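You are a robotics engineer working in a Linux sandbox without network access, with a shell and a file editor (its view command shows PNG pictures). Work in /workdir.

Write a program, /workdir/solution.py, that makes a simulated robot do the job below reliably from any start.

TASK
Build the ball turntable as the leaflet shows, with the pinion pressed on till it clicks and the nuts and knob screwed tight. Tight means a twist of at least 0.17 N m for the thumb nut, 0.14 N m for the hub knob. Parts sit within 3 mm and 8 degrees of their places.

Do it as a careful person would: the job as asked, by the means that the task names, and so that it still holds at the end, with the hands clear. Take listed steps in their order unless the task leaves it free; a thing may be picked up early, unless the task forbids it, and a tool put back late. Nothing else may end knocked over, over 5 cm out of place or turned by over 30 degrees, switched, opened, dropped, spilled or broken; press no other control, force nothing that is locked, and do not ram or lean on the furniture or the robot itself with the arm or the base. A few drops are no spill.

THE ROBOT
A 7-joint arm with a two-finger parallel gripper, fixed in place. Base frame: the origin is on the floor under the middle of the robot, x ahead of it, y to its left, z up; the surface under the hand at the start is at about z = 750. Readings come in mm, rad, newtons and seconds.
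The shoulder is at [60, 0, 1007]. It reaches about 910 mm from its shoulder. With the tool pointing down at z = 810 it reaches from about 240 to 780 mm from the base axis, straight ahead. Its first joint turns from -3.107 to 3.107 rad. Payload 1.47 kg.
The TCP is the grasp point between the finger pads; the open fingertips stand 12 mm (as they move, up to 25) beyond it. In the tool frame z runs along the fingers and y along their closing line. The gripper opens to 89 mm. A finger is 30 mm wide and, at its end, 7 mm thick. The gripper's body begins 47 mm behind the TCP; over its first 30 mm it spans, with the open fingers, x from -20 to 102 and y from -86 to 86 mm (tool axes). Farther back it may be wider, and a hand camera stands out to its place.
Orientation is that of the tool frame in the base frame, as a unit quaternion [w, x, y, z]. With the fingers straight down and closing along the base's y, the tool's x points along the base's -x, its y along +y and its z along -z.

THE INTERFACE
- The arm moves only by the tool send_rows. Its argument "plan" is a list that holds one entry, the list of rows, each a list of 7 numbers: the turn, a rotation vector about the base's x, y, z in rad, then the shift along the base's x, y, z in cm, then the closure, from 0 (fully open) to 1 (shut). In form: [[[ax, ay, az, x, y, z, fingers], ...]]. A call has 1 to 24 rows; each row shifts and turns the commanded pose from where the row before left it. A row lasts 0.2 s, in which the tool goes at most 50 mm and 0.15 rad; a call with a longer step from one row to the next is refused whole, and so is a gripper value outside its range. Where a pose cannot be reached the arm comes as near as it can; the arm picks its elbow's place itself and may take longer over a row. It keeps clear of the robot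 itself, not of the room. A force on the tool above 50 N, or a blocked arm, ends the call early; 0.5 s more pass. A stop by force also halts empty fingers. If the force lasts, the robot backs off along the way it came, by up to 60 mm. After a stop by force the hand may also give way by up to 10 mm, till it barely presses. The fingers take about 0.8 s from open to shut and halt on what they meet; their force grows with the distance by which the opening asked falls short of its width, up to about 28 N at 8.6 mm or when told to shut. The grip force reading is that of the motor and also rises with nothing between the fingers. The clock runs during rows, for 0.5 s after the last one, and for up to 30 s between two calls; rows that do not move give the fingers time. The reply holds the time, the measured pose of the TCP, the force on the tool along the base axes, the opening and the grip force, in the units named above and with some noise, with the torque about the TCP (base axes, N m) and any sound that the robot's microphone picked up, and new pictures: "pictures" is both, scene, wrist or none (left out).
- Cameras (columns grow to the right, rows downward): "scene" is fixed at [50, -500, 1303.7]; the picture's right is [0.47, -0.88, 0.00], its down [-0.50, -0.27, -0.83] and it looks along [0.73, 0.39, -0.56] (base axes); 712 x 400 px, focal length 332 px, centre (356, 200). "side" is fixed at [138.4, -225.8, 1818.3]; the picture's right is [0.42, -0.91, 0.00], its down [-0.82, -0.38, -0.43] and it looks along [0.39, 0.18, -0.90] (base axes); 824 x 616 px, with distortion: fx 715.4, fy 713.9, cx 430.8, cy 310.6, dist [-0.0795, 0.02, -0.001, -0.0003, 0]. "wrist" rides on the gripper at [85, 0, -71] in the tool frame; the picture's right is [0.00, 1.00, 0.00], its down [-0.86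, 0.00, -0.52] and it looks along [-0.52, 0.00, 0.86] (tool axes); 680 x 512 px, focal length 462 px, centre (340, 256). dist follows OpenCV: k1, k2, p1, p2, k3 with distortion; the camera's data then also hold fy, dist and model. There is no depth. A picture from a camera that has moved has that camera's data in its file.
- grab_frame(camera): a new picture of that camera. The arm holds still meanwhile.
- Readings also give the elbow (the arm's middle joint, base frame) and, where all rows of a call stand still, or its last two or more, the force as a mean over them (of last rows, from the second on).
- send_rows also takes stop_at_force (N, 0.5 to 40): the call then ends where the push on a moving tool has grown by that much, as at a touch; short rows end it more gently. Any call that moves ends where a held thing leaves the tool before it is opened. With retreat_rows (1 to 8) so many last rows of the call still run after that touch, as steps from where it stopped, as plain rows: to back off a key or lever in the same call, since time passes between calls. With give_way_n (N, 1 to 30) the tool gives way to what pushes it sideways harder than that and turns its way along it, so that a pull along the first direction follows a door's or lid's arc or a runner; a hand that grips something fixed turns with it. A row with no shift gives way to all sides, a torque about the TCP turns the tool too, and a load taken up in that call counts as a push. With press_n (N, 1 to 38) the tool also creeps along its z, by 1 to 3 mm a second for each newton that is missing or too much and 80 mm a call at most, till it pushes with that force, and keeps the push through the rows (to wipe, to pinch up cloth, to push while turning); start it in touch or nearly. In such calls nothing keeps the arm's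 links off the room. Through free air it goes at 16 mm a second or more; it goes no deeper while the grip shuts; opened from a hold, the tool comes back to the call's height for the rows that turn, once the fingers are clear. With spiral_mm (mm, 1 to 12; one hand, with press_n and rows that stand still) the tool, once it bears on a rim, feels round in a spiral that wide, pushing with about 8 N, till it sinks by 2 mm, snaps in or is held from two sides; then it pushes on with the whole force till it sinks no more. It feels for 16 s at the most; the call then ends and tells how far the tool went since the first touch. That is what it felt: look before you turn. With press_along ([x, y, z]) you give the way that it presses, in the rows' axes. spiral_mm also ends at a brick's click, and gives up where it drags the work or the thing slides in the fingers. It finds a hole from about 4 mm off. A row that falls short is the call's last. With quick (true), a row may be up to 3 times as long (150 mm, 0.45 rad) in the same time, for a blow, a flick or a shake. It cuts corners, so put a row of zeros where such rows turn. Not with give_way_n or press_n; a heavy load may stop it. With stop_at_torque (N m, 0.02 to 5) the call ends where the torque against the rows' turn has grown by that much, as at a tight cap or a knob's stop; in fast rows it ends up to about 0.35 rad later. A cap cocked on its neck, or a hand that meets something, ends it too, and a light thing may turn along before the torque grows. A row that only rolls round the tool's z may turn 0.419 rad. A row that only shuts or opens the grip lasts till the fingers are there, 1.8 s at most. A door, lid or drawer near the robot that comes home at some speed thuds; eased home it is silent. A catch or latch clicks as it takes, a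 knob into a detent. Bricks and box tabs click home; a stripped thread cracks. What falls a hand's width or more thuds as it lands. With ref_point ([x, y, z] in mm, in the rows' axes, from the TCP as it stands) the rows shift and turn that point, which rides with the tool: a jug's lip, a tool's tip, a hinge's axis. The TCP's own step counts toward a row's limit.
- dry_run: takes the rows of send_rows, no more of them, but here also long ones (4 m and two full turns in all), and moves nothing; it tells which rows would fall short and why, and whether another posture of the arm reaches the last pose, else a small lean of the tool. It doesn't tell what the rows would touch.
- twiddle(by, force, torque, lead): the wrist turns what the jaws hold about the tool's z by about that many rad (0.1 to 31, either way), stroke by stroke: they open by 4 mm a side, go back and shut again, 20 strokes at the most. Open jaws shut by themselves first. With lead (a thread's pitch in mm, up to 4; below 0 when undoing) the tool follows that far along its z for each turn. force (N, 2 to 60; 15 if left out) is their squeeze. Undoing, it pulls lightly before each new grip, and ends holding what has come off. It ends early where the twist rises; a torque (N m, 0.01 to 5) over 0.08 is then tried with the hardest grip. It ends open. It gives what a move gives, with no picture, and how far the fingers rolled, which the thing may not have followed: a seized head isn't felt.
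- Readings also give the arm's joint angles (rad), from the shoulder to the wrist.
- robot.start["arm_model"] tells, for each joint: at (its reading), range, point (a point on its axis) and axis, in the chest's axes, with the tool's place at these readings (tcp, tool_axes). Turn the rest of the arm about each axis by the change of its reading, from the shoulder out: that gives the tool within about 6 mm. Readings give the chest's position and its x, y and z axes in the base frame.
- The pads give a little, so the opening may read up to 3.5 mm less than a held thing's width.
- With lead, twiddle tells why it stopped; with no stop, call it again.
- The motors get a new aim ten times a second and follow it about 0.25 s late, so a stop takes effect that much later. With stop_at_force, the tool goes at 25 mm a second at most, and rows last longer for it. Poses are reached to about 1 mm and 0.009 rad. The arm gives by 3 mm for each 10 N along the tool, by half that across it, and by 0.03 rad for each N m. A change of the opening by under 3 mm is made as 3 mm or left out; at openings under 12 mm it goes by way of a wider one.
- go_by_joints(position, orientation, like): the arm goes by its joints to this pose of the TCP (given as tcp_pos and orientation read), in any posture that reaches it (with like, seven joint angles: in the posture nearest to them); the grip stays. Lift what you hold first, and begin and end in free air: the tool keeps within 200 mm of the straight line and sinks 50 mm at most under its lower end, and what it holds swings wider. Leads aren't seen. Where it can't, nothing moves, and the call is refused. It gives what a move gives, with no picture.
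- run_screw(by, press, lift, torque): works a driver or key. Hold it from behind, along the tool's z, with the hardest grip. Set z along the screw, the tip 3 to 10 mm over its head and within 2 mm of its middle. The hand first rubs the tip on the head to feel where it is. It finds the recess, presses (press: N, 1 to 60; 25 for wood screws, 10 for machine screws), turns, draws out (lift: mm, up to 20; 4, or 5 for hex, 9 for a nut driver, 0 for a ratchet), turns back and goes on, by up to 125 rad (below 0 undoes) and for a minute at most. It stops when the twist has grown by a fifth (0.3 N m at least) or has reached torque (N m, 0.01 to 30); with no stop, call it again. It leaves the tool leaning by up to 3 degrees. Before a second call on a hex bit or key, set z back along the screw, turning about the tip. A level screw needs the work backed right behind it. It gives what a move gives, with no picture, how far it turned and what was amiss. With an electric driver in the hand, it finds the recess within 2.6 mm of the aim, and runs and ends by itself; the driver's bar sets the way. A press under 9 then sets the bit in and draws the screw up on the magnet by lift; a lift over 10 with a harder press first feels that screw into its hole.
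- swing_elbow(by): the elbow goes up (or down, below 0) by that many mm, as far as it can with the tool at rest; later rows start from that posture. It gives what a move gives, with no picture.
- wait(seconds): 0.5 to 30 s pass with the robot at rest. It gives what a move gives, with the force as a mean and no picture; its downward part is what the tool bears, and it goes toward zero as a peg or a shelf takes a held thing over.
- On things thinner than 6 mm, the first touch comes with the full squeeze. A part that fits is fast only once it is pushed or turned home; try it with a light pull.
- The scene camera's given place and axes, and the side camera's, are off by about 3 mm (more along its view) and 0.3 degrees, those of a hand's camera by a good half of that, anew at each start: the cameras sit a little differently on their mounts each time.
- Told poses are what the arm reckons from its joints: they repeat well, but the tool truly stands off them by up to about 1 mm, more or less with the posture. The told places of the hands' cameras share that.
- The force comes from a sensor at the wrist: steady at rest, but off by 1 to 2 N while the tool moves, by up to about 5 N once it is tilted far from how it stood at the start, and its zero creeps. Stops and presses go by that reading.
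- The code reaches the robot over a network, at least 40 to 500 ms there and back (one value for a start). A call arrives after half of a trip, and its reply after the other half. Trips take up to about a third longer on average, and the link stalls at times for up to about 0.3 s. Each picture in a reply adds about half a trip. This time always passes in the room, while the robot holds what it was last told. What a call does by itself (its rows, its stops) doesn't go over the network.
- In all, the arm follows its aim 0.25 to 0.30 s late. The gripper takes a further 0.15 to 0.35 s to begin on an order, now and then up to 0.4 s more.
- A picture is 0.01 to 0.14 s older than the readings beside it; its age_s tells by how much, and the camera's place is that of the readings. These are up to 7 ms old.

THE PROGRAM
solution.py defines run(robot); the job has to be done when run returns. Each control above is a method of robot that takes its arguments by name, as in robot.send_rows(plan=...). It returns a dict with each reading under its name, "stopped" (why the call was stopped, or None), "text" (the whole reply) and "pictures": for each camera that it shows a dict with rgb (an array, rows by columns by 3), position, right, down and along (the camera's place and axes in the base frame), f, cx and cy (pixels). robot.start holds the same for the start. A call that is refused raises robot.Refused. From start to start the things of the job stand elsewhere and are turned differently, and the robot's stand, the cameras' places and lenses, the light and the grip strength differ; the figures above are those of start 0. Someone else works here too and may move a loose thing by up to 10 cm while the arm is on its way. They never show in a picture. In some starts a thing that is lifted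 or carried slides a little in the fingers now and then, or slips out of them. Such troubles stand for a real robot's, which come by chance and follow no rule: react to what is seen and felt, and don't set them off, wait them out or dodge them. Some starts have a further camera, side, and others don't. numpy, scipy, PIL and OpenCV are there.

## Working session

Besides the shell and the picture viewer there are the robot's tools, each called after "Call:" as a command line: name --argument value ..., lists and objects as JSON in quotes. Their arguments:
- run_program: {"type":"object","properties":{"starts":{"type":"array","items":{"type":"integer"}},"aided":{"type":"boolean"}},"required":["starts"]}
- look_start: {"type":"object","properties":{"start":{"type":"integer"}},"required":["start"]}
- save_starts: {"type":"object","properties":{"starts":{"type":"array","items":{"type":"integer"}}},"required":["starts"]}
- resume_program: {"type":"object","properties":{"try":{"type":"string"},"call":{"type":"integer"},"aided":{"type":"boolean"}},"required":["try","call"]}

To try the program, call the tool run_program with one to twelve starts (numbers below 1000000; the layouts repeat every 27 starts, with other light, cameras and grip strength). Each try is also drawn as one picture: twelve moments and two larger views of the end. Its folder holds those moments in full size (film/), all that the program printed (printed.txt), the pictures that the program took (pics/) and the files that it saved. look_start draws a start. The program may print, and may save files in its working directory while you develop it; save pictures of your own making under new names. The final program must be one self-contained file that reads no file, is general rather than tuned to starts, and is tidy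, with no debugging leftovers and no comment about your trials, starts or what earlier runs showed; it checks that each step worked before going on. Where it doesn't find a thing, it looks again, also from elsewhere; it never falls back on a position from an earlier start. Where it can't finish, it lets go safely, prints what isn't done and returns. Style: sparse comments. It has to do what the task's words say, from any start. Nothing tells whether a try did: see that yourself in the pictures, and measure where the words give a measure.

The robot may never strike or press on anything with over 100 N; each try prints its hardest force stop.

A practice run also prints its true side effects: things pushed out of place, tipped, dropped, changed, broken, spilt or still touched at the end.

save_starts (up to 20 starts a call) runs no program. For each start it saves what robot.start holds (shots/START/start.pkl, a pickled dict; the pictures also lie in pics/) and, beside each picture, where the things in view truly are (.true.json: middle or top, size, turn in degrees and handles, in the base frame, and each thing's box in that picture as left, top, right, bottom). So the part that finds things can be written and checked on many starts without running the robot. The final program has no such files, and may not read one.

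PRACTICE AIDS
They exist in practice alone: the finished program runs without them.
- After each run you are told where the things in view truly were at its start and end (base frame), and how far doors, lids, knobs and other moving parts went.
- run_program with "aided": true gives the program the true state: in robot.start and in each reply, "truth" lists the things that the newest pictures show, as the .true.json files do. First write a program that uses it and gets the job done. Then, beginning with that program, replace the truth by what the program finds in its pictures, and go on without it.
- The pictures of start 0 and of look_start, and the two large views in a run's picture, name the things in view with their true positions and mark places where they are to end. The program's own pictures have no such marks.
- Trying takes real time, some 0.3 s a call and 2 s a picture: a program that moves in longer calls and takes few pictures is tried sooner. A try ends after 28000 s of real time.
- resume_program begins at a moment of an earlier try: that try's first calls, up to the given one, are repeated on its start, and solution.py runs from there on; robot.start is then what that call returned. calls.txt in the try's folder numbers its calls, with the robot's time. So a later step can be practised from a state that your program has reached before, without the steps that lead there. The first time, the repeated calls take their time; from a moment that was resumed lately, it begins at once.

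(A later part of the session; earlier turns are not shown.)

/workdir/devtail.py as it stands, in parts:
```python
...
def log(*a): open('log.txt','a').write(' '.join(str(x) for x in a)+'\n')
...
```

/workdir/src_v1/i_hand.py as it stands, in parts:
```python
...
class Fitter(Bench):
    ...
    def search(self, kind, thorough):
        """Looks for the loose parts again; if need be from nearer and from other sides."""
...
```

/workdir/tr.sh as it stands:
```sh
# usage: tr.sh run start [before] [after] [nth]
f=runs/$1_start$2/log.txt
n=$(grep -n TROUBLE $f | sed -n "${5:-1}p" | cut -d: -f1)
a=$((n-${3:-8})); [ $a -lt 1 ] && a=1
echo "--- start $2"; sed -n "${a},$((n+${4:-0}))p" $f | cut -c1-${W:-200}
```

Call:
run_program --starts '[112,113,114,115,116,117,118,119,120,121,122,123]'

```text
start 112: the program ran to its end; ended at 1383 s after 384 calls; force stops 0; side effects: none; picture: runs/027_start112/film.png
truly, at the start (base frame, mm): pancake stepper middle [500.0, 332.0, 773.0], turned 67.0 degrees; double gear middle [596.0, 402.0, 765.0], turned 149.0 degrees; ball bearing middle [618.0, 315.0, 767.0], turned -90.0 degrees; big gear middle [718.0, 233.0, 774.0], turned -75.0 degrees; spacer tube middle [735.0, 380.0, 779.0], turned -90.0 degrees; spacer tube middle [735.0, 334.0, 779.0], turned -90.0 degrees; bridge plate middle [588.0, 255.0, 767.0], turned 0.0 degrees; round platter middle [674.0, -108.0, 766.0], turned -104.0 degrees; ball stand middle [745.0, -232.0, 771.0], turned -90.0 degrees; practice ball middle [516.0, -32.0, 776.0], turned 42.0 degrees; ball stand middle [677.0, -232.0, 771.0], turned -90.0 degrees; practice ball middle [447.0, -119.0, 770.0], turned -73.0 degrees; ball stand middle [609.0, -232.0, 771.0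], turned -90.0 degrees; practice ball middle [539.0, -261.0, 776.0], turned -105.0 degrees; thumb nut middle [732.0, 130.0, 762.0], turned -90.0 degrees; thumb nut middle [732.0, 75.0, 762.0], turned -90.0 degrees
truly, at the end (base frame, mm): pancake stepper middle [630.0, 125.0, 786.0], turned -90.0 degrees; double gear middle [630.0, 87.0, 804.0], turned -124.0 degrees; ball bearing middle [630.0, 40.0, 799.0], turned -134.0 degrees; big gear middle [630.0, 40.0, 821.0], turned -97.0 degrees; spacer tube middle [588.0, 87.0, 791.0], turned 157.0 degrees; spacer tube middle [672.0, 86.0, 791.0], turned 10.0 degrees; bridge plate middle [630.0, 87.0, 816.0], turned 0.0 degrees; round platter middle [630.0, 40.0, 850.0], turned 31.0 degrees; ball stand middle [606.0, 80.0, 861.0], turned -14.0 degrees; practice ball middle [676.0, 41.0, 894.0], turned -139.0 degrees; ball stand middle [676.0, 41.0, 861.0], turned -45.0 degrees; practice ball middle [607.0, 1.0, 894.0], turned -73.0 degrees; ball stand middle [607.0, 1.0, 861.0], turned -74.0 degrees; practice ball middle [606.0, 80.0, 894.0], turned -74.0 degrees; thumb nut middle [672.0, 87.0, 825.0], turned -38.0 degrees; thumb nut middle [588.0, 87.0, 825.0], turned -68.0 degrees
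The turntable is built.

start 113: the program ran to its end; ended at 1250 s after 397 calls; force stops 0; side effects: none; picture: runs/027_start113/film.png
truly, at the start (base frame, mm): pancake stepper middle [516.0, 356.0, 768.0], turned 150.0 degrees; double gear middle [612.0, 305.0, 765.0], turned 7.0 degrees; ball bearing middle [568.0, 215.0, 767.0], turned -90.0 degrees; big gear middle [667.0, 142.0, 774.0], turned 61.0 degrees; spacer tube middle [685.0, 280.0, 779.0], turned -90.0 degrees; spacer tube middle [685.0, 234.0, 779.0], turned -90.0 degrees; bridge plate middle [538.0, 155.0, 767.0], turned 0.0 degrees; round platter middle [640.0, -212.0, 766.0], turned -90.0 degrees; ball stand middle [695.0, -332.0, 771.0], turned -90.0 degrees; practice ball middle [463.0, 27.0, 776.0], turned -152.0 degrees; ball stand middle [627.0, -332.0, 771.0], turned -90.0 degrees; practice ball middle [397.0, -294.0, 770.0], turned 139.0 degrees; ball stand middle [570.0, -347.0, 771.0], turned -31.0 degrees; practice ball middle [470.0, -386.0, 770.0], turned -138.0 degrees; thumb nut middle [688.0, 20.0, 762.0], turned 44.0 degrees; thumb nut middle [682.0, -25.0, 762.0], turned -90.0 degrees
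truly, at the end (base frame, mm): pancake stepper middle [580.0, 25.0, 786.0], turned -90.0 degrees; double gear middle [580.0, -13.0, 804.0], turned -45.0 degrees; ball bearing middle [580.0, -60.0, 799.0], turned -121.0 degrees; big gear middle [580.0, -60.0, 821.0], turned 29.0 degrees; spacer tube middle [622.0, -14.0, 791.0], turned -23.0 degrees; spacer tube middle [538.0, -13.0, 791.0], turned -156.0 degrees; bridge plate middle [580.0, -13.0, 816.0], turned 0.0 degrees; round platter middle [580.0, -60.0, 850.0], turned -90.0 degrees; ball stand middle [557.0, -20.0, 861.0], turned -152.0 degrees; practice ball middle [626.0, -59.0, 894.0], turned 132.0 degrees; ball stand middle [626.0, -59.0, 861.0], turned 90.0 degrees; practice ball middle [557.0, -20.0, 894.0], turned -161.0 degrees; ball stand middle [557.0, -98.0, 861.0], turned 28.0 degrees; practice ball middle [557.0, -98.0, 894.0], turned -153.0 degrees; thumb nut middle [622.0, -13.0, 825.0], turned 108.0 degrees; thumb nut middle [538.0, -13.0, 825.0], turned -43.0 degrees
platter: it isn't where it was seen
The turntable is built.

start 114: the program ran to its end; ended at 1379 s after 394 calls; force stops 0; side effects: none; picture: runs/027_start114/film.png
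truly, at the start (base frame, mm): pancake stepper middle [415.0, 95.0, 768.0], turned 29.0 degrees; double gear middle [620.0, 262.0, 765.0], turned -63.0 degrees; ball bearing middle [568.0, 165.0, 767.0], turned -90.0 degrees; big gear middle [658.0, 108.0, 774.0], turned -90.0 degrees; spacer tube middle [685.0, 230.0, 779.0], turned -90.0 degrees; spacer tube middle [685.0, 184.0, 779.0], turned -90.0 degrees; bridge plate middle [538.0, 105.0, 767.0], turned 0.0 degrees; round platter middle [640.0, -262.0, 766.0], turned -90.0 degrees; ball stand middle [695.0, -382.0, 771.0], turned -90.0 degrees; practice ball middle [481.0, -131.0, 776.0], turned -96.0 degrees; ball stand middle [627.0, -382.0, 771.0], turned -90.0 degrees; practice ball middle [397.0, -383.0, 770.0], turned 92.0 degrees; ball stand middle [559.0, -382.0, 771.0], turned -90.0 degrees; practice ball middle [359.0, -266.0, 770.0], turned 2.0 degrees; thumb nut middle [682.0, -20.0, 762.0], turned -90.0 degrees; thumb nut middle [682.0, -75.0, 762.0], turned -90.0 degrees
truly, at the end (base frame, mm): pancake stepper middle [580.0, -26.0, 786.0], turned -90.0 degrees; double gear middle [580.0, -64.0, 804.0], turned 68.0 degrees; ball bearing middle [580.0, -110.0, 799.0], turned -121.0 degrees; big gear middle [580.0, -110.0, 821.0], turned -121.0 degrees; spacer tube middle [622.0, -63.0, 791.0], turned -20.0 degrees; spacer tube middle [538.0, -64.0, 791.0], turned -163.0 degrees; bridge plate middle [581.0, -64.0, 816.0], turned 0.0 degrees; round platter middle [580.0, -110.0, 850.0], turned -90.0 degrees; ball stand middle [557.0, -71.0, 861.0], turned -90.0 degrees; practice ball middle [557.0, -71.0, 894.0], turned 156.0 degrees; ball stand middle [557.0, -150.0, 861.0], turned -30.0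 degrees; practice ball middle [557.0, -150.0, 894.0], turned 122.0 degrees; ball stand middle [627.0, -110.0, 861.0], turned -91.0 degrees; practice ball middle [627.0, -110.0, 894.0], turned 1.0 degrees; thumb nut middle [538.0, -64.0, 825.0], turned -34.0 degrees; thumb nut middle [622.0, -64.0, 825.0], turned -68.0 degrees
platter: it slipped out of the fingers
The turntable is built.

start 115: the program ran to its end; ended at 1365 s after 383 calls; force stops 0; side effects: none; picture: runs/027_start115/film.png
truly, at the start (base frame, mm): pancake stepper middle [385.0, 160.0, 768.0], turned 30.0 degrees; double gear middle [629.0, 241.0, 765.0], turned 32.0 degrees; ball bearing middle [568.0, 215.0, 767.0], turned -90.0 degrees; big gear middle [658.0, 158.0, 774.0], turned -90.0 degrees; spacer tube middle [502.0, 113.0, 779.0], turned -62.0 degrees; spacer tube middle [461.0, 42.0, 779.0], turned 121.0 degrees; bridge plate middle [538.0, 155.0, 767.0], turned 0.0 degrees; round platter middle [640.0, -212.0, 766.0], turned -90.0 degrees; ball stand middle [700.0, -326.0, 771.0], turned 110.0 degrees; practice ball middle [473.0, -73.0, 776.0], turned -60.0 degrees; ball stand middle [627.0, -332.0, 771.0], turned -90.0 degrees; practice ball middle [393.0, -336.0, 770.0], turned -111.0 degrees; ball stand middle [564.0, -324.0, 771.0], turned -173.0 degrees; practice ball middle [494.0, -210.0, 776.0], turned 125.0 degrees; thumb nut middle [682.0, 30.0, 762.0], turned -90.0 degrees; thumb nut middle [682.0, -25.0, 762.0], turned -90.0 degrees
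truly, at the end (base frame, mm): pancake stepper middle [580.0, 25.0, 786.0], turned -90.0 degrees; double gear middle [579.0, -13.0, 804.0], turned -177.0 degrees; ball bearing middle [579.0, -59.0, 799.0], turned -135.0 degrees; big gear middle [579.0, -59.0, 821.0], turned -120.0 degrees; spacer tube middle [538.0, -13.0, 791.0], turned -156.0 degrees; spacer tube middle [621.0, -13.0, 791.0], turned -180.0 degrees; bridge plate middle [580.0, -13.0, 816.0], turned 0.0 degrees; round platter middle [580.0, -59.0, 850.0], turned 29.0 degrees; ball stand middle [626.0, -60.0, 861.0], turned 156.0 degrees; practice ball middle [557.0, -19.0, 894.0], turned 179.0 degrees; ball stand middle [557.0, -19.0, 861.0], turned -14.0 degrees; practice ball middle [556.0, -98.0, 894.0], turned -82.0 degrees; ball stand middle [556.0, -98.0, 861.0], turned -175.0 degrees; practice ball middle [626.0, -60.0, 894.0], turned 155.0 degrees; thumb nut middle [622.0, -13.0, 825.0], turned -37.0 degrees; thumb nut middle [538.0, -13.0, 825.0], turned 98.0 degrees
The turntable is built.

start 116: the program ran to its end; ended at 1355 s after 412 calls; force stops 0; side effects: none; picture: runs/027_start116/film.png
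truly, at the start (base frame, mm): pancake stepper middle [445.0, 525.0, 773.0], turned 121.0 degrees; double gear middle [586.0, 475.0, 765.0], turned -163.0 degrees; ball bearing middle [568.0, 415.0, 767.0], turned -90.0 degrees; big gear middle [658.0, 358.0, 774.0], turned -90.0 degrees; spacer tube middle [435.0, 240.0, 756.0], turned 86.0 degrees; spacer tube middle [685.0, 434.0, 779.0], turned -90.0 degrees; bridge plate middle [538.0, 355.0, 767.0], turned 0.0 degrees; round platter middle [666.0, -16.0, 766.0], turned -92.0 degrees; ball stand middle [735.0, -140.0, 768.0], turned 163.0 degrees; practice ball middle [507.0, 6.0, 776.0], turned 115.0 degrees; ball stand middle [627.0, -132.0, 771.0], turned -90.0 degrees; practice ball middle [317.0, -118.0, 770.0], turned 110.0 degrees; ball stand middle [559.0, -132.0, 771.0], turned -90.0 degrees; practice ball middle [499.0, -79.0, 776.0], turned -178.0 degrees; thumb nut middle [682.0, 230.0, 762.0], turned -90.0 degrees; thumb nut middle [682.0, 175.0, 762.0], turned -90.0 degrees
truly, at the end (base frame, mm): pancake stepper middle [580.0, 225.0, 786.0], turned -90.0 degrees; double gear middle [580.0, 187.0, 804.0], turned -139.0 degrees; ball bearing middle [580.0, 140.0, 799.0], turned -105.0 degrees; big gear middle [580.0, 140.0, 821.0], turned -113.0 degrees; spacer tube middle [622.0, 187.0, 791.0], turned 67.0 degrees; spacer tube middle [537.0, 187.0, 791.0], turned -132.0 degrees; bridge plate middle [579.0, 187.0, 816.0], turned 0.0 degrees; round platter middle [580.0, 140.0, 850.0], turned 31.0 degrees; ball stand middle [557.0, 100.0, 861.0], turned 44.0 degrees; practice ball middle [556.0, 180.0, 894.0], turned -155.0 degrees; ball stand middle [627.0, 142.0, 861.0], turned -44.0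 degrees; practice ball middle [557.0, 100.0, 894.0], turned 111.0 degrees; ball stand middle [556.0, 180.0, 861.0], turned -45.0 degrees; practice ball middle [627.0, 142.0, 894.0], turned 152.0 degrees; thumb nut middle [538.0, 187.0, 825.0], turned -34.0 degrees; thumb nut middle [622.0, 187.0, 825.0], turned 98.0 degrees
motor: it isn't where it was seen
motor: it slipped out of the fingers
The turntable is built.

start 117: the program ran to its end; ended at 1532 s after 391 calls; force stops 0; side effects: none; picture: runs/027_start117/film.png
truly, at the start (base frame, mm): pancake stepper middle [511.0, 241.0, 773.0], turned 108.0 degrees; double gear middle [602.0, 175.0, 765.0], turned -90.0 degrees; ball bearing middle [568.0, 115.0, 767.0], turned -90.0 degrees; big gear middle [658.0, 58.0, 774.0], turned -90.0 degrees; spacer tube middle [496.0, 20.0, 779.0], turned 170.0 degrees; spacer tube middle [460.0, 18.0, 779.0], turned -66.0 degrees; bridge plate middle [538.0, 55.0, 767.0], turned 0.0 degrees; round platter middle [640.0, -312.0, 766.0], turned -90.0 degrees; ball stand middle [690.0, -479.0, 769.0], turned -97.0 degrees; practice ball middle [492.0, -270.0, 777.0], turned -90.0 degrees; ball stand middle [627.0, -432.0, 771.0], turned -90.0 degrees; practice ball middle [333.0, -429.0, 770.0], turned 167.0 degrees; ball stand middle [540.0, -440.0, 771.0], turned -48.0 degrees; practice ball middle [410.0, -356.0, 770.0], turned 81.0 degrees; thumb nut middle [682.0, -70.0, 762.0], turned -90.0 degrees; thumb nut middle [682.0, -114.0, 762.0], turned 114.0 degrees
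truly, at the end (base frame, mm): pancake stepper middle [581.0, -75.0, 786.0], turned -90.0 degrees; double gear middle [580.0, -113.0, 804.0], turned -105.0 degrees; ball bearing middle [580.0, -160.0, 799.0], turned -105.0 degrees; big gear middle [580.0, -159.0, 821.0], turned -113.0 degrees; spacer tube middle [538.0, -112.0, 791.0], turned -146.0 degrees; spacer tube middle [621.0, -114.0, 791.0], turned -113.0 degrees; bridge plate middle [580.0, -113.0, 816.0], turned -1.0 degrees; round platter middle [580.0, -159.0, 850.0], turned 30.0 degrees; ball stand middle [557.0, -199.0, 861.0], turned 23.0 degrees; practice ball middle [626.0, -159.0, 894.0], turned -46.0 degrees; ball stand middle [626.0, -159.0, 861.0], turned 16.0 degrees; practice ball middle [557.0, -199.0, 894.0], turned -163.0 degrees; ball stand middle [556.0, -119.0, 861.0], turned 12.0 degrees; practice ball middle [556.0, -119.0, 894.0], turned 141.0 degrees; thumb nut middle [538.0, -113.0, 825.0], turned 171.0 degrees; thumb nut middle [622.0, -113.0, 825.0], turned -64.0 degrees
knob: it isn't where it was seen
The turntable is built.

start 118: the program ran to its end; ended at 1245 s after 388 calls; force stops 0; side effects: none; picture: runs/027_start118/film.png
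truly, at the start (base frame, mm): pancake stepper middle [394.0, 191.0, 768.0], turned 13.0 degrees; double gear middle [579.0, 291.0, 765.0], turned -57.0 degrees; ball bearing middle [568.0, 215.0, 767.0], turned -90.0 degrees; big gear middle [658.0, 158.0, 774.0], turned -90.0 degrees; spacer tube middle [685.0, 280.0, 779.0], turned -90.0 degrees; spacer tube middle [685.0, 234.0, 779.0], turned -90.0 degrees; bridge plate middle [538.0, 155.0, 767.0], turned 0.0 degrees; round platter middle [640.0, -212.0, 766.0], turned -90.0 degrees; ball stand middle [694.0, -383.0, 769.0], turned 149.0 degrees; practice ball middle [461.0, -1.0, 776.0], turned -68.0 degrees; ball stand middle [637.0, -315.0, 771.0], turned -116.0 degrees; practice ball middle [394.0, -218.0, 770.0], turned -12.0 degrees; ball stand middle [573.0, -354.0, 771.0], turned -172.0 degrees; practice ball middle [444.0, -385.0, 770.0], turned -110.0 degrees; thumb nut middle [682.0, 30.0, 762.0], turned -90.0 degrees; thumb nut middle [682.0, -25.0, 762.0], turned -90.0 degrees
truly, at the end (base frame, mm): pancake stepper middle [580.0, 25.0, 786.0], turned -90.0 degrees; double gear middle [580.0, -14.0, 804.0], turned -86.0 degrees; ball bearing middle [580.0, -60.0, 799.0], turned -120.0 degrees; big gear middle [580.0, -60.0, 821.0], turned -120.0 degrees; spacer tube middle [622.0, -14.0, 791.0], turned -19.0 degrees; spacer tube middle [538.0, -13.0, 791.0], turned -161.0 degrees; bridge plate middle [580.0, -14.0, 816.0], turned 0.0 degrees; round platter middle [580.0, -60.0, 850.0], turned 31.0 degrees; ball stand middle [558.0, -100.0, 861.0], turned 119.0 degrees; practice ball middle [627.0, -59.0, 894.0], turned -173.0 degrees; ball stand middle [627.0, -59.0, 861.0], turned 5.0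 degrees; practice ball middle [557.0, -20.0, 894.0], turned 34.0 degrees; ball stand middle [557.0, -20.0, 861.0], turned -126.0 degrees; practice ball middle [558.0, -100.0, 894.0], turned -125.0 degrees; thumb nut middle [538.0, -14.0, 825.0], turned -37.0 degrees; thumb nut middle [622.0, -14.0, 825.0], turned -67.0 degrees
pinion: it isn't where it was seen
The turntable is built.

start 119: the program ran to its end; ended at 1380 s after 409 calls; force stops 0; side effects: none; picture: runs/027_start119/film.png
truly, at the start (base frame, mm): pancake stepper middle [510.0, 436.0, 774.0], turned 112.0 degrees; double gear middle [580.0, 392.0, 765.0], turned -83.0 degrees; ball bearing middle [568.0, 315.0, 767.0], turned -90.0 degrees; big gear middle [658.0, 258.0, 774.0], turned -90.0 degrees; spacer tube middle [685.0, 380.0, 779.0], turned -90.0 degrees; spacer tube middle [685.0, 334.0, 779.0], turned -90.0 degrees; bridge plate middle [538.0, 255.0, 767.0], turned 0.0 degrees; round platter middle [640.0, -112.0, 766.0], turned -90.0 degrees; ball stand middle [719.0, -211.0, 771.0], turned 178.0 degrees; practice ball middle [479.0, 61.0, 776.0], turned 26.0 degrees; ball stand middle [659.0, -255.0, 771.0], turned -62.0 degrees; practice ball middle [504.0, -178.0, 776.0], turned -24.0 degrees; ball stand middle [535.0, -124.0, 771.0], turned -75.0 degrees; practice ball middle [353.0, -256.0, 770.0], turned -80.0 degrees; thumb nut middle [678.0, 146.0, 762.0], turned -130.0 degrees; thumb nut middle [682.0, 75.0, 762.0], turned -90.0 degrees
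truly, at the end (base frame, mm): pancake stepper middle [580.0, 125.0, 786.0], turned -90.0 degrees; double gear middle [580.0, 87.0, 804.0], turned -120.0 degrees; ball bearing middle [580.0, 40.0, 799.0], turned -106.0 degrees; big gear middle [580.0, 40.0, 821.0], turned -121.0 degrees; spacer tube middle [622.0, 87.0, 791.0], turned 33.0 degrees; spacer tube middle [538.0, 87.0, 791.0], turned -135.0 degrees; bridge plate middle [580.0, 87.0, 816.0], turned 0.0 degrees; round platter middle [580.0, 40.0, 850.0], turned -89.0 degrees; ball stand middle [556.0, 80.0, 861.0], turned -167.0 degrees; practice ball middle [556.0, 80.0, 894.0], turned -63.0 degrees; ball stand middle [558.0, 1.0, 861.0], turned -62.0 degrees; practice ball middle [627.0, 41.0, 894.0], turned -55.0 degrees; ball stand middle [627.0, 41.0, 861.0], turned 62.0 degrees; practice ball middle [558.0, 1.0, 894.0], turned -50.0 degrees; thumb nut middle [538.0, 87.0, 825.0], turned -80.0 degrees; thumb nut middle [622.0, 87.0, 825.0], turned -64.0 degrees
big gear: it isn't where it was seen
thumb nut: it slipped out of the fingers
The turntable is built.

start 120: the program ran to its end; ended at 1415 s after 377 calls; force stops 0; side effects: none; picture: runs/027_start120/film.png
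truly, at the start (base frame, mm): pancake stepper middle [511.0, 363.0, 774.0], turned -87.0 degrees; double gear middle [593.0, 413.0, 765.0], turned -113.0 degrees; ball bearing middle [568.0, 315.0, 767.0], turned -90.0 degrees; big gear middle [658.0, 258.0, 774.0], turned -90.0 degrees; spacer tube middle [685.0, 380.0, 779.0], turned -90.0 degrees; spacer tube middle [685.0, 334.0, 779.0], turned -90.0 degrees; bridge plate middle [538.0, 255.0, 767.0], turned 0.0 degrees; round platter middle [618.0, -106.0, 766.0], turned 86.0 degrees; ball stand middle [722.0, -257.0, 770.0], turned 99.0 degrees; practice ball middle [459.0, 42.0, 776.0], turned -76.0 degrees; ball stand middle [627.0, -232.0, 771.0], turned -90.0 degrees; practice ball middle [353.0, -144.0, 770.0], turned -81.0 degrees; ball stand middle [555.0, -211.0, 771.0], turned -77.0 degrees; practice ball middle [482.0, -178.0, 776.0], turned 52.0 degrees; thumb nut middle [681.0, 184.0, 762.0], turned 163.0 degrees; thumb nut middle [684.0, 134.0, 762.0], turned 49.0 degrees
truly, at the end (base frame, mm): pancake stepper middle [580.0, 125.0, 786.0], turned -90.0 degrees; double gear middle [580.0, 86.0, 804.0], turned -143.0 degrees; ball bearing middle [580.0, 40.0, 799.0], turned -150.0 degrees; big gear middle [580.0, 40.0, 821.0], turned -120.0 degrees; spacer tube middle [622.0, 86.0, 791.0], turned 31.0 degrees; spacer tube middle [538.0, 87.0, 791.0], turned -135.0 degrees; bridge plate middle [579.0, 86.0, 816.0], turned 0.0 degrees; round platter middle [580.0, 40.0, 850.0], turned 150.0 degrees; ball stand middle [557.0, 1.0, 861.0], turned 178.0 degrees; practice ball middle [557.0, 81.0, 894.0], turned -151.0 degrees; ball stand middle [557.0, 81.0, 861.0], turned -30.0 degrees;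 practice ball middle [557.0, 1.0, 894.0], turned -81.0 degrees; ball stand middle [626.0, 40.0, 861.0], turned -62.0 degrees; practice ball middle [626.0, 40.0, 894.0], turned 22.0 degrees; thumb nut middle [622.0, 87.0, 825.0], turned -159.0 degrees; thumb nut middle [538.0, 87.0, 825.0], turned 115.0 degrees
double gear: it isn't where it was seen
The turntable is built.

start 121: the program ran to its end; ended at 1199 s after 396 calls; force stops 0; side effects: none; picture: runs/027_start121/film.png
truly, at the start (base frame, mm): pancake stepper middle [389.0, 117.0, 768.0], turned -28.0 degrees; double gear middle [622.0, 231.0, 765.0], turned -86.0 degrees; ball bearing middle [568.0, 165.0, 767.0], turned -90.0 degrees; big gear middle [658.0, 108.0, 774.0], turned -90.0 degrees; spacer tube middle [685.0, 230.0, 779.0], turned -90.0 degrees; spacer tube middle [518.0, 213.0, 779.0], turned 74.0 degrees; bridge plate middle [538.0, 105.0, 767.0], turned 0.0 degrees; round platter middle [640.0, -262.0, 766.0], turned -90.0 degrees; ball stand middle [716.0, -399.0, 771.0], turned -158.0 degrees; practice ball middle [466.0, -199.0, 776.0], turned -138.0 degrees; ball stand middle [627.0, -382.0, 771.0], turned -90.0 degrees; practice ball middle [468.0, -439.0, 770.0], turned 128.0 degrees; ball stand middle [524.0, -294.0, 771.0], turned -69.0 degrees; practice ball middle [417.0, -294.0, 770.0], turned 140.0 degrees; thumb nut middle [682.0, -20.0, 762.0], turned -90.0 degrees; thumb nut middle [682.0, -75.0, 762.0], turned -90.0 degrees
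truly, at the end (base frame, mm): pancake stepper middle [581.0, -25.0, 786.0], turned -90.0 degrees; double gear middle [580.0, -63.0, 804.0], turned -45.0 degrees; ball bearing middle [580.0, -110.0, 799.0], turned -135.0 degrees; big gear middle [580.0, -110.0, 821.0], turned -120.0 degrees; spacer tube middle [622.0, -63.0, 791.0], turned -23.0 degrees; spacer tube middle [538.0, -63.0, 791.0], turned -25.0 degrees; bridge plate middle [580.0, -63.0, 816.0], turned 0.0 degrees; round platter middle [580.0, -110.0, 850.0], turned 30.0 degrees; ball stand middle [557.0, -150.0, 861.0], turned -98.0 degrees; practice ball middle [627.0, -110.0, 894.0], turned 146.0 degrees; ball stand middle [557.0, -69.0, 861.0], turned -30.0 degrees; practice ball middle [557.0, -150.0, 894.0], turned 98.0 degrees; ball stand middle [627.0, -110.0, 861.0], turned 51.0 degrees; practice ball middle [557.0, -69.0, 894.0], turned -160.0 degrees; thumb nut middle [622.0, -63.0, 825.0], turned -35.0 degrees; thumb nut middle [538.0, -63.0, 825.0], turned 116.0 degrees
The turntable is built.

start 122: the program ran to its end; ended at 1333 s after 396 calls; force stops 0; side effects: none; picture: runs/027_start122/film.png
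truly, at the start (base frame, mm): pancake stepper middle [375.0, 289.0, 768.0], turned -53.0 degrees; double gear middle [627.0, 371.0, 765.0], turned 179.0 degrees; ball bearing middle [568.0, 315.0, 767.0], turned -90.0 degrees; big gear middle [658.0, 258.0, 774.0], turned -90.0 degrees; spacer tube middle [685.0, 380.0, 779.0], turned -90.0 degrees; spacer tube middle [685.0, 334.0, 779.0], turned -90.0 degrees; bridge plate middle [538.0, 255.0, 767.0], turned 0.0 degrees; round platter middle [640.0, -112.0, 766.0], turned -90.0 degrees; ball stand middle [691.0, -283.0, 768.0], turned -43.0 degrees; practice ball middle [509.0, -110.0, 776.0], turned 83.0 degrees; ball stand middle [611.0, -228.0, 771.0], turned 178.0 degrees; practice ball middle [311.0, -165.0, 770.0], turned 101.0 degrees; ball stand middle [543.0, -215.0, 771.0], turned -89.0 degrees; practice ball middle [472.0, -185.0, 776.0], turned -155.0 degrees; thumb nut middle [682.0, 130.0, 762.0], turned -90.0 degrees; thumb nut middle [682.0, 75.0, 762.0], turned -90.0 degrees
truly, at the end (base frame, mm): pancake stepper middle [580.0, 125.0, 786.0], turned -90.0 degrees; double gear middle [580.0, 87.0, 804.0], turned 106.0 degrees; ball bearing middle [580.0, 40.0, 799.0], turned -105.0 degrees; big gear middle [580.0, 40.0, 821.0], turned -120.0 degrees; spacer tube middle [622.0, 86.0, 791.0], turned 30.0 degrees; spacer tube middle [538.0, 87.0, 791.0], turned -154.0 degrees; bridge plate middle [580.0, 86.0, 816.0], turned 0.0 degrees; round platter middle [580.0, 40.0, 850.0], turned -90.0 degrees; ball stand middle [556.0, 0.0, 861.0], turned -76.0 degrees; practice ball middle [627.0, 40.0, 894.0], turned 110.0 degrees; ball stand middle [627.0, 40.0, 861.0], turned -168.0 degrees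; practice ball middle [556.0, 0.0, 894.0], turned 134.0 degrees; ball stand middle [557.0, 81.0, 861.0], turned -14.0 degrees; practice ball middle [557.0, 81.0, 894.0], turned -94.0 degrees; thumb nut middle [538.0, 87.0, 825.0], turned -17.0 degrees; thumb nut middle [622.0, 87.0, 825.0], turned 83.0 degrees
pinion: it isn't where it was seen
platter: it isn't where it was seen
The turntable is built.

start 123: the program ran to its end; ended at 1286 s after 390 calls; force stops 0; side effects: none; picture: runs/027_start123/film.png
truly, at the start (base frame, mm): pancake stepper middle [325.0, 205.0, 768.0], turned -178.0 degrees; double gear middle [569.0, 313.0, 765.0], turned 37.0 degrees; ball bearing middle [568.0, 215.0, 767.0], turned -90.0 degrees; big gear middle [646.0, 164.0, 774.0], turned 170.0 degrees; spacer tube middle [685.0, 280.0, 779.0], turned -90.0 degrees; spacer tube middle [685.0, 234.0, 779.0], turned -90.0 degrees; bridge plate middle [538.0, 155.0, 767.0], turned 0.0 degrees; round platter middle [640.0, -212.0, 766.0], turned -90.0 degrees; ball stand middle [687.0, -366.0, 771.0], turned -38.0 degrees; practice ball middle [483.0, 76.0, 776.0], turned -25.0 degrees; ball stand middle [628.0, -348.0, 771.0], turned 92.0 degrees; practice ball middle [492.0, -359.0, 776.0], turned 113.0 degrees; ball stand middle [573.0, -332.0, 771.0], turned -89.0 degrees; practice ball middle [392.0, -270.0, 770.0], turned 81.0 degrees; thumb nut middle [681.0, 88.0, 762.0], turned 65.0 degrees; thumb nut middle [682.0, -25.0, 762.0], turned -90.0 degrees
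truly, at the end (base frame, mm): pancake stepper middle [580.0, 25.0, 786.0], turned -90.0 degrees; double gear middle [580.0, -13.0, 804.0], turned 4.0 degrees; ball bearing middle [580.0, -60.0, 799.0], turned -121.0 degrees; big gear middle [580.0, -60.0, 821.0], turned 130.0 degrees; spacer tube middle [622.0, -13.0, 791.0], turned -68.0 degrees; spacer tube middle [538.0, -13.0, 791.0], turned -67.0 degrees; bridge plate middle [580.0, -14.0, 816.0], turned 0.0 degrees; round platter middle [580.0, -60.0, 850.0], turned 30.0 degrees; ball stand middle [626.0, -59.0, 861.0], turned 27.0 degrees; practice ball middle [626.0, -59.0, 894.0], turned -10.0 degrees; ball stand middle [557.0, -99.0, 861.0], turned 166.0 degrees; practice ball middle [557.0, -19.0, 894.0], turned 141.0 degrees; ball stand middle [557.0, -19.0, 861.0], turned 0.0 degrees; practice ball middle [557.0, -99.0, 894.0], turned 110.0 degrees; thumb nut middle [538.0, -13.0, 825.0], turned 117.0 degrees; thumb nut middle [622.0, -13.0, 825.0], turned -67.0 degrees
knob: it isn't where it was seen
The turntable is built.
```

```bash
cd /workdir && cat > chk.py <<'EOF'
import sys,re,glob
for d in sorted(sum((glob.glob(f'runs/{p}_start*') for p in sys.argv[1:]),[])):
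    L=open(d+'/log.txt').read().split('\n'); sec={}; cur=None
    for l in L:
        if l.startswith('=='): cur=[]; sec.setdefault(l[3:],[]).append(cur)
        elif cur is not None: cur.append(l)
    def last(c,pat): 
        m=[l for l in c if pat in l]; return m[-1] if m else ''
    o=[d[5:]]
    p=sec['pinion'][0]; o.append('snap' if any('snap' in l for l in p) else 'NOSNAP'); o.append(re.search(r'\[.*?\]',last(p,'at_seat')).group(0))
    for k in sec['thumb nut']+sec['knob']:
        tw=last(k,'twiddle'); o.append(('T' if 'torque asked' in tw else 'NOT')+str(sum('twiddle' in l for l in k))+' z'+re.search(r'\[.*?([-\d.]+)\s*\]',last(k,'at_seat')).group(1))
    H=set(re.findall(r'heard=(.*?)(?: fingers| the tool|$)','\n'.join(L),re.M))
    F=max(max(abs(float(x)) for x in m.split()) for m in re.findall(r' F \[(.*?)\]','\n'.join(L)))
    print(*o,'Fmax',F,'byj',sum('go_by' in l for l in L),'sw',sum('swing' in l for l in L),H)
EOF
python3 chk.py 027; grep -h "twiddle" runs/027_start112/log.txt | cut -c1-330
```

```text
027_start112 snap [ 0.2  0.3 -0.1] T3 z-0.2 T3 z-0.4 T3 z1.2 Fmax 22.5 byj 2 sw 0 {'snap'}
027_start113 snap [ 0.1  0.4 -0.5] T3 z-0.2 T3 z-0.7 T3 z0.4 Fmax 23.4 byj 1 sw 0 {'snap'}
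027_start114 snap [-0.   0.1  0.3] T3 z-0.3 T3 z-0.7 T3 z0.7 Fmax 22.8 byj 2 sw 0 {'snap'}
027_start115 snap [0.1 0.1 0.1] T3 z0.2 T3 z-0.2 T3 z0.7 Fmax 22.2 byj 2 sw 0 {'snap'}
027_start116 snap [ 0.1  0.7 -0. ] T3 z0.3 T3 z-0.1 T3 z0.6 Fmax 21.3 byj 3 sw 0 {'snap'}
027_start117 snap [ 0.2  0.2 -0.3] T4 z-0.4 T3 z-0.4 T3 z0.6 Fmax 23.1 byj 3 sw 0 {'snap'}
027_start118 snap [-0.5  0.5  0. ] T3 z-0.4 T3 z-0.6 T3 z0.2 Fmax 22.4 byj 2 sw 0 {'snap'}
027_start119 snap [-1.1  0.1 -0.4] T3 z-0.4 T3 z-0.1 T3 z0.8 Fmax 22.9 byj 3 sw 0 {'snap'}
027_start120 snap [ 0.3  0.3 -0.2] T3 z-0.4 T3 z-0.3 T3 z0.1 Fmax 22.4 byj 3 sw 0 {'snap'}
027_start121 snap [ 0.1  0.3 -0.4] T3 z-0.1 T3 z-0.4 T3 z0.3 Fmax 21.9 byj 2 sw 0 {'snap'}
027_start122 snap [ 0.7  0.3 -0.3] T3 z-1. T3 z-1.2 T3 z0.1 Fmax 21.9 byj 4 sw 0 {'snap'}
027_start123 snap [0.1 0.7 0.2] T3 z-1.2 T3 z-2. T3 z0.3 Fmax 21.9 byj 1 sw 0 {'snap'}
  #175 twiddle  by=6 lead=1.0 force=20 torque=0.25  t=512 [587.5  86.  849.2] F [ 0.2 -0.4  0.1] gap 37.7  fingers rolled=6.004
  #181 twiddle  by=31 lead=1.0 force=20 torque=0.25  t=591 [587.9  86.3 850. ] F [-0.4 -0.4 -0.2] gap 37.7  fingers rolled=18.85
  #186 twiddle  by=31 lead=1.0 force=20 torque=0.25  t=642 [587.6  87.1 846.8] F [-0.5 -0.3  0.2] gap 37.7 STOP the twist at the wrist rose to the torque asked for fingers rolled=8.081
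  #206 twiddle  by=6 lead=1.0 force=20 torque=0.25  t=707 [671.9  86.9 850.9] F [-0.7 -0.4  0.6] gap 38.1  fingers rolled=6.004
  #212 twiddle  by=31 lead=1.0 force=20 torque=0.25  t=786 [672.2  86.5 848.8] F [-0.4 -0.3  0.2] gap 37.7  fingers rolled=18.675
  #217 twiddle  by=31 lead=1.0 force=20 torque=0.25  t=837 [672.   86.6 848. ] F [-0.2 -0.4  0.3] gap 37.7 STOP the twist at the wrist rose to the torque asked for fingers rolled=8.36
  #253 twiddle  by=6 lead=1.25 force=20 torque=0.25  t=949 [629.7  39.6 896.8] F [ 0.  -0.5  0.5] gap 38.1  fingers rolled=6.004
  #259 twiddle  by=31 lead=1.25 force=20 torque=0.25  t=1027 [629.8  40.  893. ] F [-0.2 -0.1  0.5] gap 38.4  fingers rolled=18.326
  #264 twiddle  by=31 lead=1.25 force=20 torque=0.25  t=1076 [629.9  39.8 888.7] F [-0.1 -0.3  0.7] gap 38.8 STOP the twist at the wrist rose to the torque asked for fingers rolled=7.261
```

View /workdir/runs/027_start116/film.png

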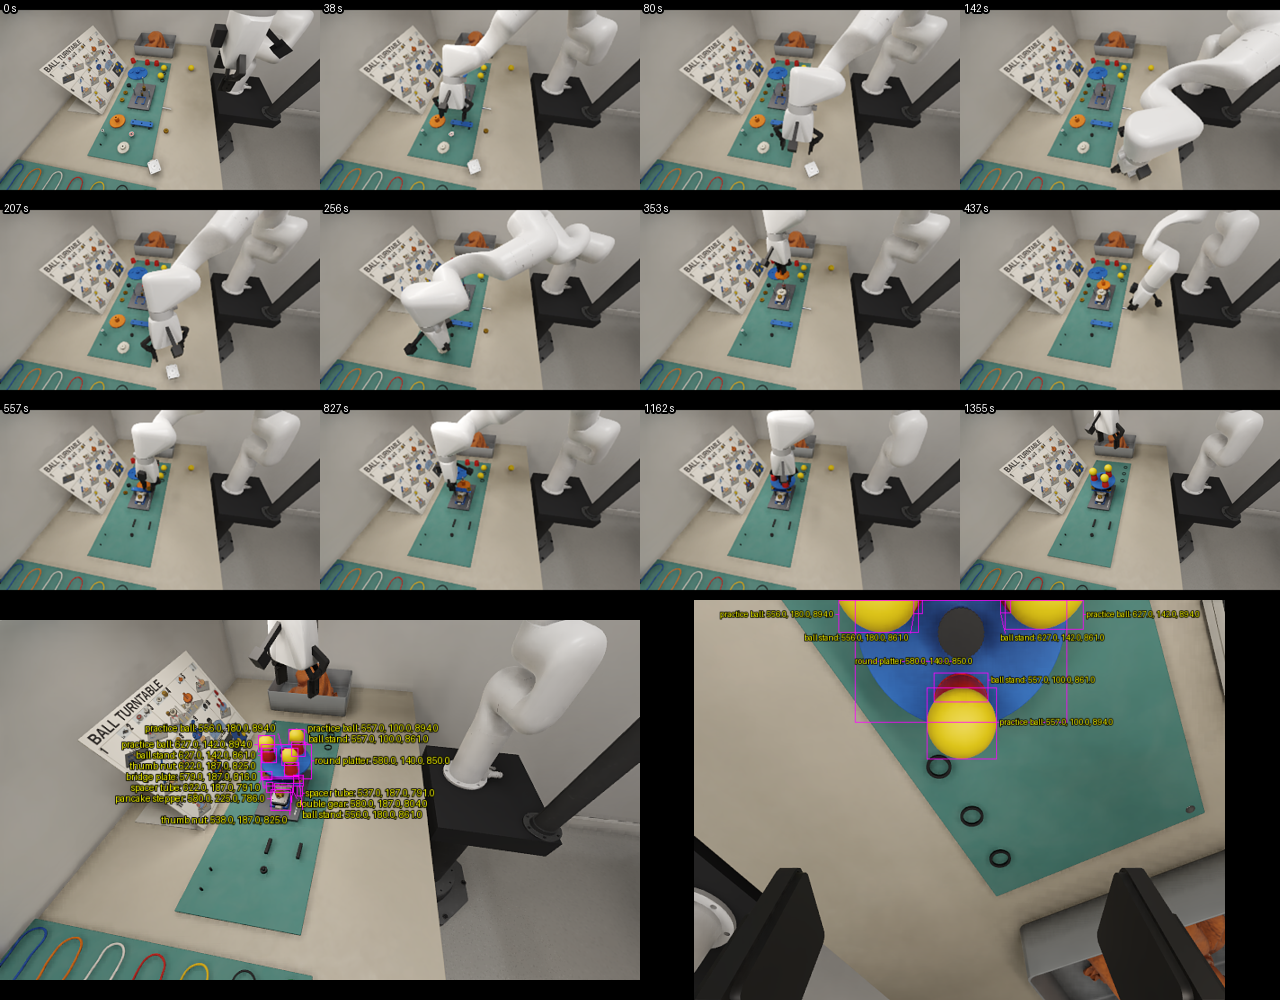

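```bash
cd /workdir; for s in 113 116 117 118 119 120 122 123; do W=120 sh tr.sh 027 $s 4 0 1 | grep -v "  #" ; done; W=120 sh tr.sh 027 122 4 0 2 | grep -v "  #"; W=130 sh tr.sh 027 114 6 0 1;  W=130 sh tr.sh 027 116 6 0 2; W=130 sh tr.sh 027 119 6 0 2; grep -c "spiral" runs/027_*/log.txt | tr '\n' ' '; grep -h "spiral" -B4 runs/027_*/log.txt | grep "height" | tr '\n' ' '
```

```text
--- start 113
    meas platter [ 639.8 -211.3  755.5] t[0.1 0.1] y118.7 tilt 0.00 m 0.49
    plan [ 639.9 -211.4  791.9] t[0.1 0.1] y118.7 INV 41.7 
    MISS platter [ 639.8 -211.3  755.4] t[0.1 0.1] y118.9 tilt 0.00 m 0.26
TROUBLE in approach it isn't where it was seen
--- start 116
    MISS motor [445.6 518.3 749.9] t[ 0. -0.] y30.2 tilt 0.14 m 0.02
    MISS motor [434.4 521.3 750.4] t[-0. -0.] y-147.6 tilt 0.14 m 0.01
TROUBLE in approach it isn't where it was seen
--- start 117
    meas knob [ 681.5 -185.   754.6] t[0. 0.] y0.1 tilt 0.00 m 0.53 0.51 0.11 0.36 0.04
    plan [ 675.5 -185.1  787.3] t[0. 0.] y-179.9 INV 43.8 
    MISS knob [ 681.  -185.2  755.9] t[-0.4  1.3] y0.1 tilt 0.00 m 0.21 0.19 0.04 0.19 0.01
TROUBLE in approach it isn't where it was seen
--- start 118
    meas pinion [456.7 254.3 752.1] t[ -0.3 -32.3] y12.8 tilt 0.56 m 0.28 0.28 0.03
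    plan [454.  253.8 782.4] t[  0.2 -20.9] y177.9 INV 38 
    MISS pinion [456.8 254.2 753.2] t[ -0.2 -32.7] y12.6 tilt 0.56 m 0.15 0.16 0.06
TROUBLE in approach it isn't where it was seen
--- start 119
    MISS big gear [650.6 260.1 756.8] t[-0.  0.] y4.9 tilt 0.00 m 0.01
    MISS big gear [654.  257.3 756.7] t[ 0. -0.] y4.9 tilt 0.00 m 0.02
TROUBLE in approach it isn't where it was seen
--- start 120
    meas double gear [593.  413.1 756.8] t[-0.  0.] y-0.2 tilt 0.00 m 0.65
    plan [593.  413.1 789.8] t[-0.  0.] y-90.2 INV 38 
    MISS double gear [593.  413.4 754.1] t[-0. -0.] y0.1 tilt 0.00 m 0.32
TROUBLE in approach it isn't where it was seen
--- start 122
    MISS pinion [333.5 385.7 763.4] t[-0.  0.] y20.0 tilt 0.00 m 0.02 0.02 0.07
    MISS pinion [324.8 384.7 763.3] t[-0. -0.] y17.2 tilt 0.00 m 0.01 0.01 0.01
TROUBLE in approach it isn't where it was seen
--- start 123
    meas knob [689.5 -65.9 756.5] t[ 5.6 -0.8] y0.0 tilt 0.10 m 0.41 0.41 0.12 0.38 0.04
    plan [680.1 -69.4 791.3] t[ 5.6 -0.8] y-180.0 INV 43.8 
    MISS knob [689.8 -66.3 758.3] t[ 4.7 -2. ] y-0.0 tilt 0.10 m 0.22 0.19 0.03 0.21 0.01
TROUBLE in approach it isn't where it was seen
--- start 122
    MISS platter [ 651.8 -111.1  756.7] t[-0. -0.] y1.2 tilt 0.00 m 0.02
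    MISS platter [ 642.4 -114.2  756.4] t[0. 0.] y1.1 tilt 0.00 m 0.02
TROUBLE in approach it isn't where it was seen
--- start 114
  #220  1   t=814 [ 639.7 -261.8  811.8] F [ 0.4 -0.1 -0.2] gap 41.6  
  #221  2 stop_at=6  t=816 [ 639.5 -261.2  792.5] F [ 0.7 -0.4 -0.3] gap 41.6  
  #222  2   t=817 [ 639.6 -261.3  792.5] F [ 1.2 -0.7 -0.3] gap 23.2  
  #223  2 stop_at=15  t=819 [ 638.9 -261.1  802.1] F [ 0.3 -0.2 -1.5] gap 23.2  
  #224  3  pic t=820 [ 639.7 -261.2  818.1] F [ 0.4 -0.4 -0.4] gap 0.0 STOP row 3: the held thing left the tool 
  #225  4   t=822 [ 639.6 -261.3  818. ] F [ 0.4 -0.5 -0.5] gap 0.0  
TROUBLE in check_grip it slipped out of the fingers
--- start 116
  #36  1   t=144 [376.8 523.9 821.1] F [-0.3 -0.4 -0.1] gap 60.0  
  #37  5 stop_at=6  t=146 [377.1 523.3 786.8] F [ 0.  -0.3  0. ] gap 60.0  
  #38  2   t=148 [377.1 523.8 786.2] F [ 0.2 -0.2  0.3] gap 41.9  
  #39  2 stop_at=15  t=149 [376.8 523.7 796.6] F [ 0.1 -0.2 -1.8] gap 41.9  
  #40  3  pic t=150 [377.2 523.7 811.4] F [ 0.2 -0.5  0. ] gap 31.7 STOP row 3: the held thing left the tool 
  #41  4   t=151 [377.  523.7 811.2] F [ 0.2 -0.4  0.2] gap 0.0  
TROUBLE in check_grip it slipped out of the fingers
--- start 119
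    plan [682.3  75.  784.6] t[-0.1 -0. ] y-45.1 INV 42.5 
  #207  1   t=656 [681.6  74.9 805.2] F [0.8 0.2 0.6] gap 42.4  
  #208  3 stop_at=6  t=657 [681.9  74.7 784. ] F [0.8 0.7 0.6] gap 42.4  
  #209  2   t=659 [682.   74.7 784.1] F [0.9 0.6 0.4] gap 23.9  
  #210  2 stop_at=15  t=660 [681.8  74.9 794.6] F [0.6 0.9 0.2] gap 0.0 STOP row 2: the held thing left the tool 
  #211  3  pic t=661 [682.   74.9 809.8] F [0.9 0.7 0.2] gap 0.0  
TROUBLE in check_grip it slipped out of the fingers
runs/027_start112/log.txt:0 runs/027_start113/log.txt:4 runs/027_start114/log.txt:2 runs/027_start115/log.txt:0 runs/027_start116/log.txt:1 runs/027_start117/log.txt:2 runs/027_start118/log.txt:0 runs/027_start119/log.txt:2 runs/027_start120/log.txt:0 runs/027_start121/log.txt:1 runs/027_start122/log.txt:1 runs/027_start123/log.txt:5     height 64.1     height 24.0     height 55.7     height 19.5     height 64.0     height 19.4     height 64.4     height 64.4     height 56.5     height 63.2     height 9.5     height 57.6     height 64.2     height 63.8     height 57.2     height 9.3     height 20.4     height 2.0 
```

```bash
cd /workdir && W=150 sh tr.sh 027 118 8 30 1 | grep -v "  #"; W=130 sh tr.sh 027 123 4 18 1 | grep -v "  #"; grep -h "  meas " runs/027_*/log.txt | awk '{k=$2; for(i=1;i<=NF;i++) if($i=="m"){m=$(i+1); for(j=i+2;j<=NF;j++) if($j>m) m=$j}; print m,k}' | sort -n | head -14 | tr '\n' ';'; echo; grep -h "at_seat" runs/027_*/log.txt | awk '{print $NF,$2}' | sort -n | head -24 | tr '\n' ';'
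```

```text
--- start 118
    at_seat double gear [ 0.  -0.3 -0.4] [579.8 -13.8 794.6] t[-0.1  0.1] y3.7 m 0.62
DONE double gear t=150 cpu=32
== pinion
    meas pinion [456.7 254.3 752.1] t[ -0.3 -32.3] y12.8 tilt 0.56 m 0.28 0.28 0.03
    plan [454.  253.8 782.4] t[  0.2 -20.9] y177.9 INV 38 
    MISS pinion [456.8 254.2 753.2] t[ -0.2 -32.7] y12.6 tilt 0.56 m 0.15 0.16 0.06
TROUBLE in approach it isn't where it was seen
LIST bridge [538 154 768] t0 m0.78; ball [461  -2 776] t0 m0.76; mb nut [682  29 762] t0 m0.74; mb nut [682 -26 762] t0 m0.74; ball [ 393 -220  769] t
    meas pinion [384.1 309.2 749.5] t[-0.  0.] y15.6 tilt 0.00 m 0.41 0.41 0.05
    plan [379.5 316.9 778.9] t[-0.  0.] y-59.4 INV 38 
    meas pinion [384.2 309.2 749.7] t[-0. -0.] y15.7 tilt 0.00 m 0.77 0.77 0.04
    plan [379.6 317.  776.7] t[-0. -0.] y-59.3 INV 38 
    hold [-9.2  0.  27.4] sup 1.00 n 57 world [383.8 310.2 774.7] t[ 0.  -0.2] y15.5
    hold [-9.2  0.  27.4] sup 0.93 n 57 world [579.6  21.8 816. ] t[0. 0.] y-15.0
    follow motor [580.1  20.9 768. ] t[-0.1 -0. ] y-0.0 sup 0.82 n 133
    lined up, height 13.1 drop 0 tool [579.8  30.  835.4] t[0.1 0.1] y-89.8 INV
--- start 123
    meas knob [689.5 -65.9 756.5] t[ 5.6 -0.8] y0.0 tilt 0.10 m 0.41 0.41 0.12 0.38 0.04
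    plan [680.1 -69.4 791.3] t[ 5.6 -0.8] y-180.0 INV 43.8 
    MISS knob [689.8 -66.3 758.3] t[ 4.7 -2. ] y-0.0 tilt 0.10 m 0.22 0.19 0.03 0.21 0.01
TROUBLE in approach it isn't where it was seen
LIST ball [484  75 776] t0 m0.82; ball [ 493 -360  774] t0 m0.76; ball [ 392 -271  768] t0 m0.74; knob [ 661 -150  765] t0 m0.69; 
    meas knob [ 660.7 -150.   756.4] t[ 7.5 -0.7] y-0.0 tilt 0.13 m 0.41 0.41 0.08 0.34 0.05
    plan [ 660.3 -154.   786.5] t[ 7.5 -0.7] y165.0 INV 43.8 
    meas knob [ 660.5 -151.9  756. ] t[ 0. -0.] y0.0 tilt 0.00 m 0.49 0.48 0.07 0.31 0.13
    plan [ 660.5 -151.9  786.3] t[ 0. -0.] y120.0 INV 43.8 
    meas knob [ 660.3 -152.   755.7] t[-0. -0.] y0.1 tilt 0.00 m 0.47 0.47 0.08 0.29 0.18
    plan [ 660.3 -151.9  786.1] t[-0. -0.] y120.1 INV 43.8 
0.28 pinion;0.37 knob;0.37 knob;0.39 pinion;0.39 spacer;0.40 knob;0.40 spacer;0.40 spacer;0.41 knob;0.41 knob;0.41 pinion;0.42 knob;0.42 knob;0.42 knob;
0.27 bridge;0.30 bridge;0.35 bridge;0.36 bridge;0.37 bridge;0.37 knob;0.41 knob;0.41 knob;0.42 bridge;0.42 knob;0.42 knob;0.44 bridge;0.44 knob;0.44 thumb;0.45 bridge;0.45 knob;0.45 knob;0.45 thumb;0.46 knob;0.47 knob;0.47 platter;0.48 bridge;0.48 knob;0.48 knob;
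```

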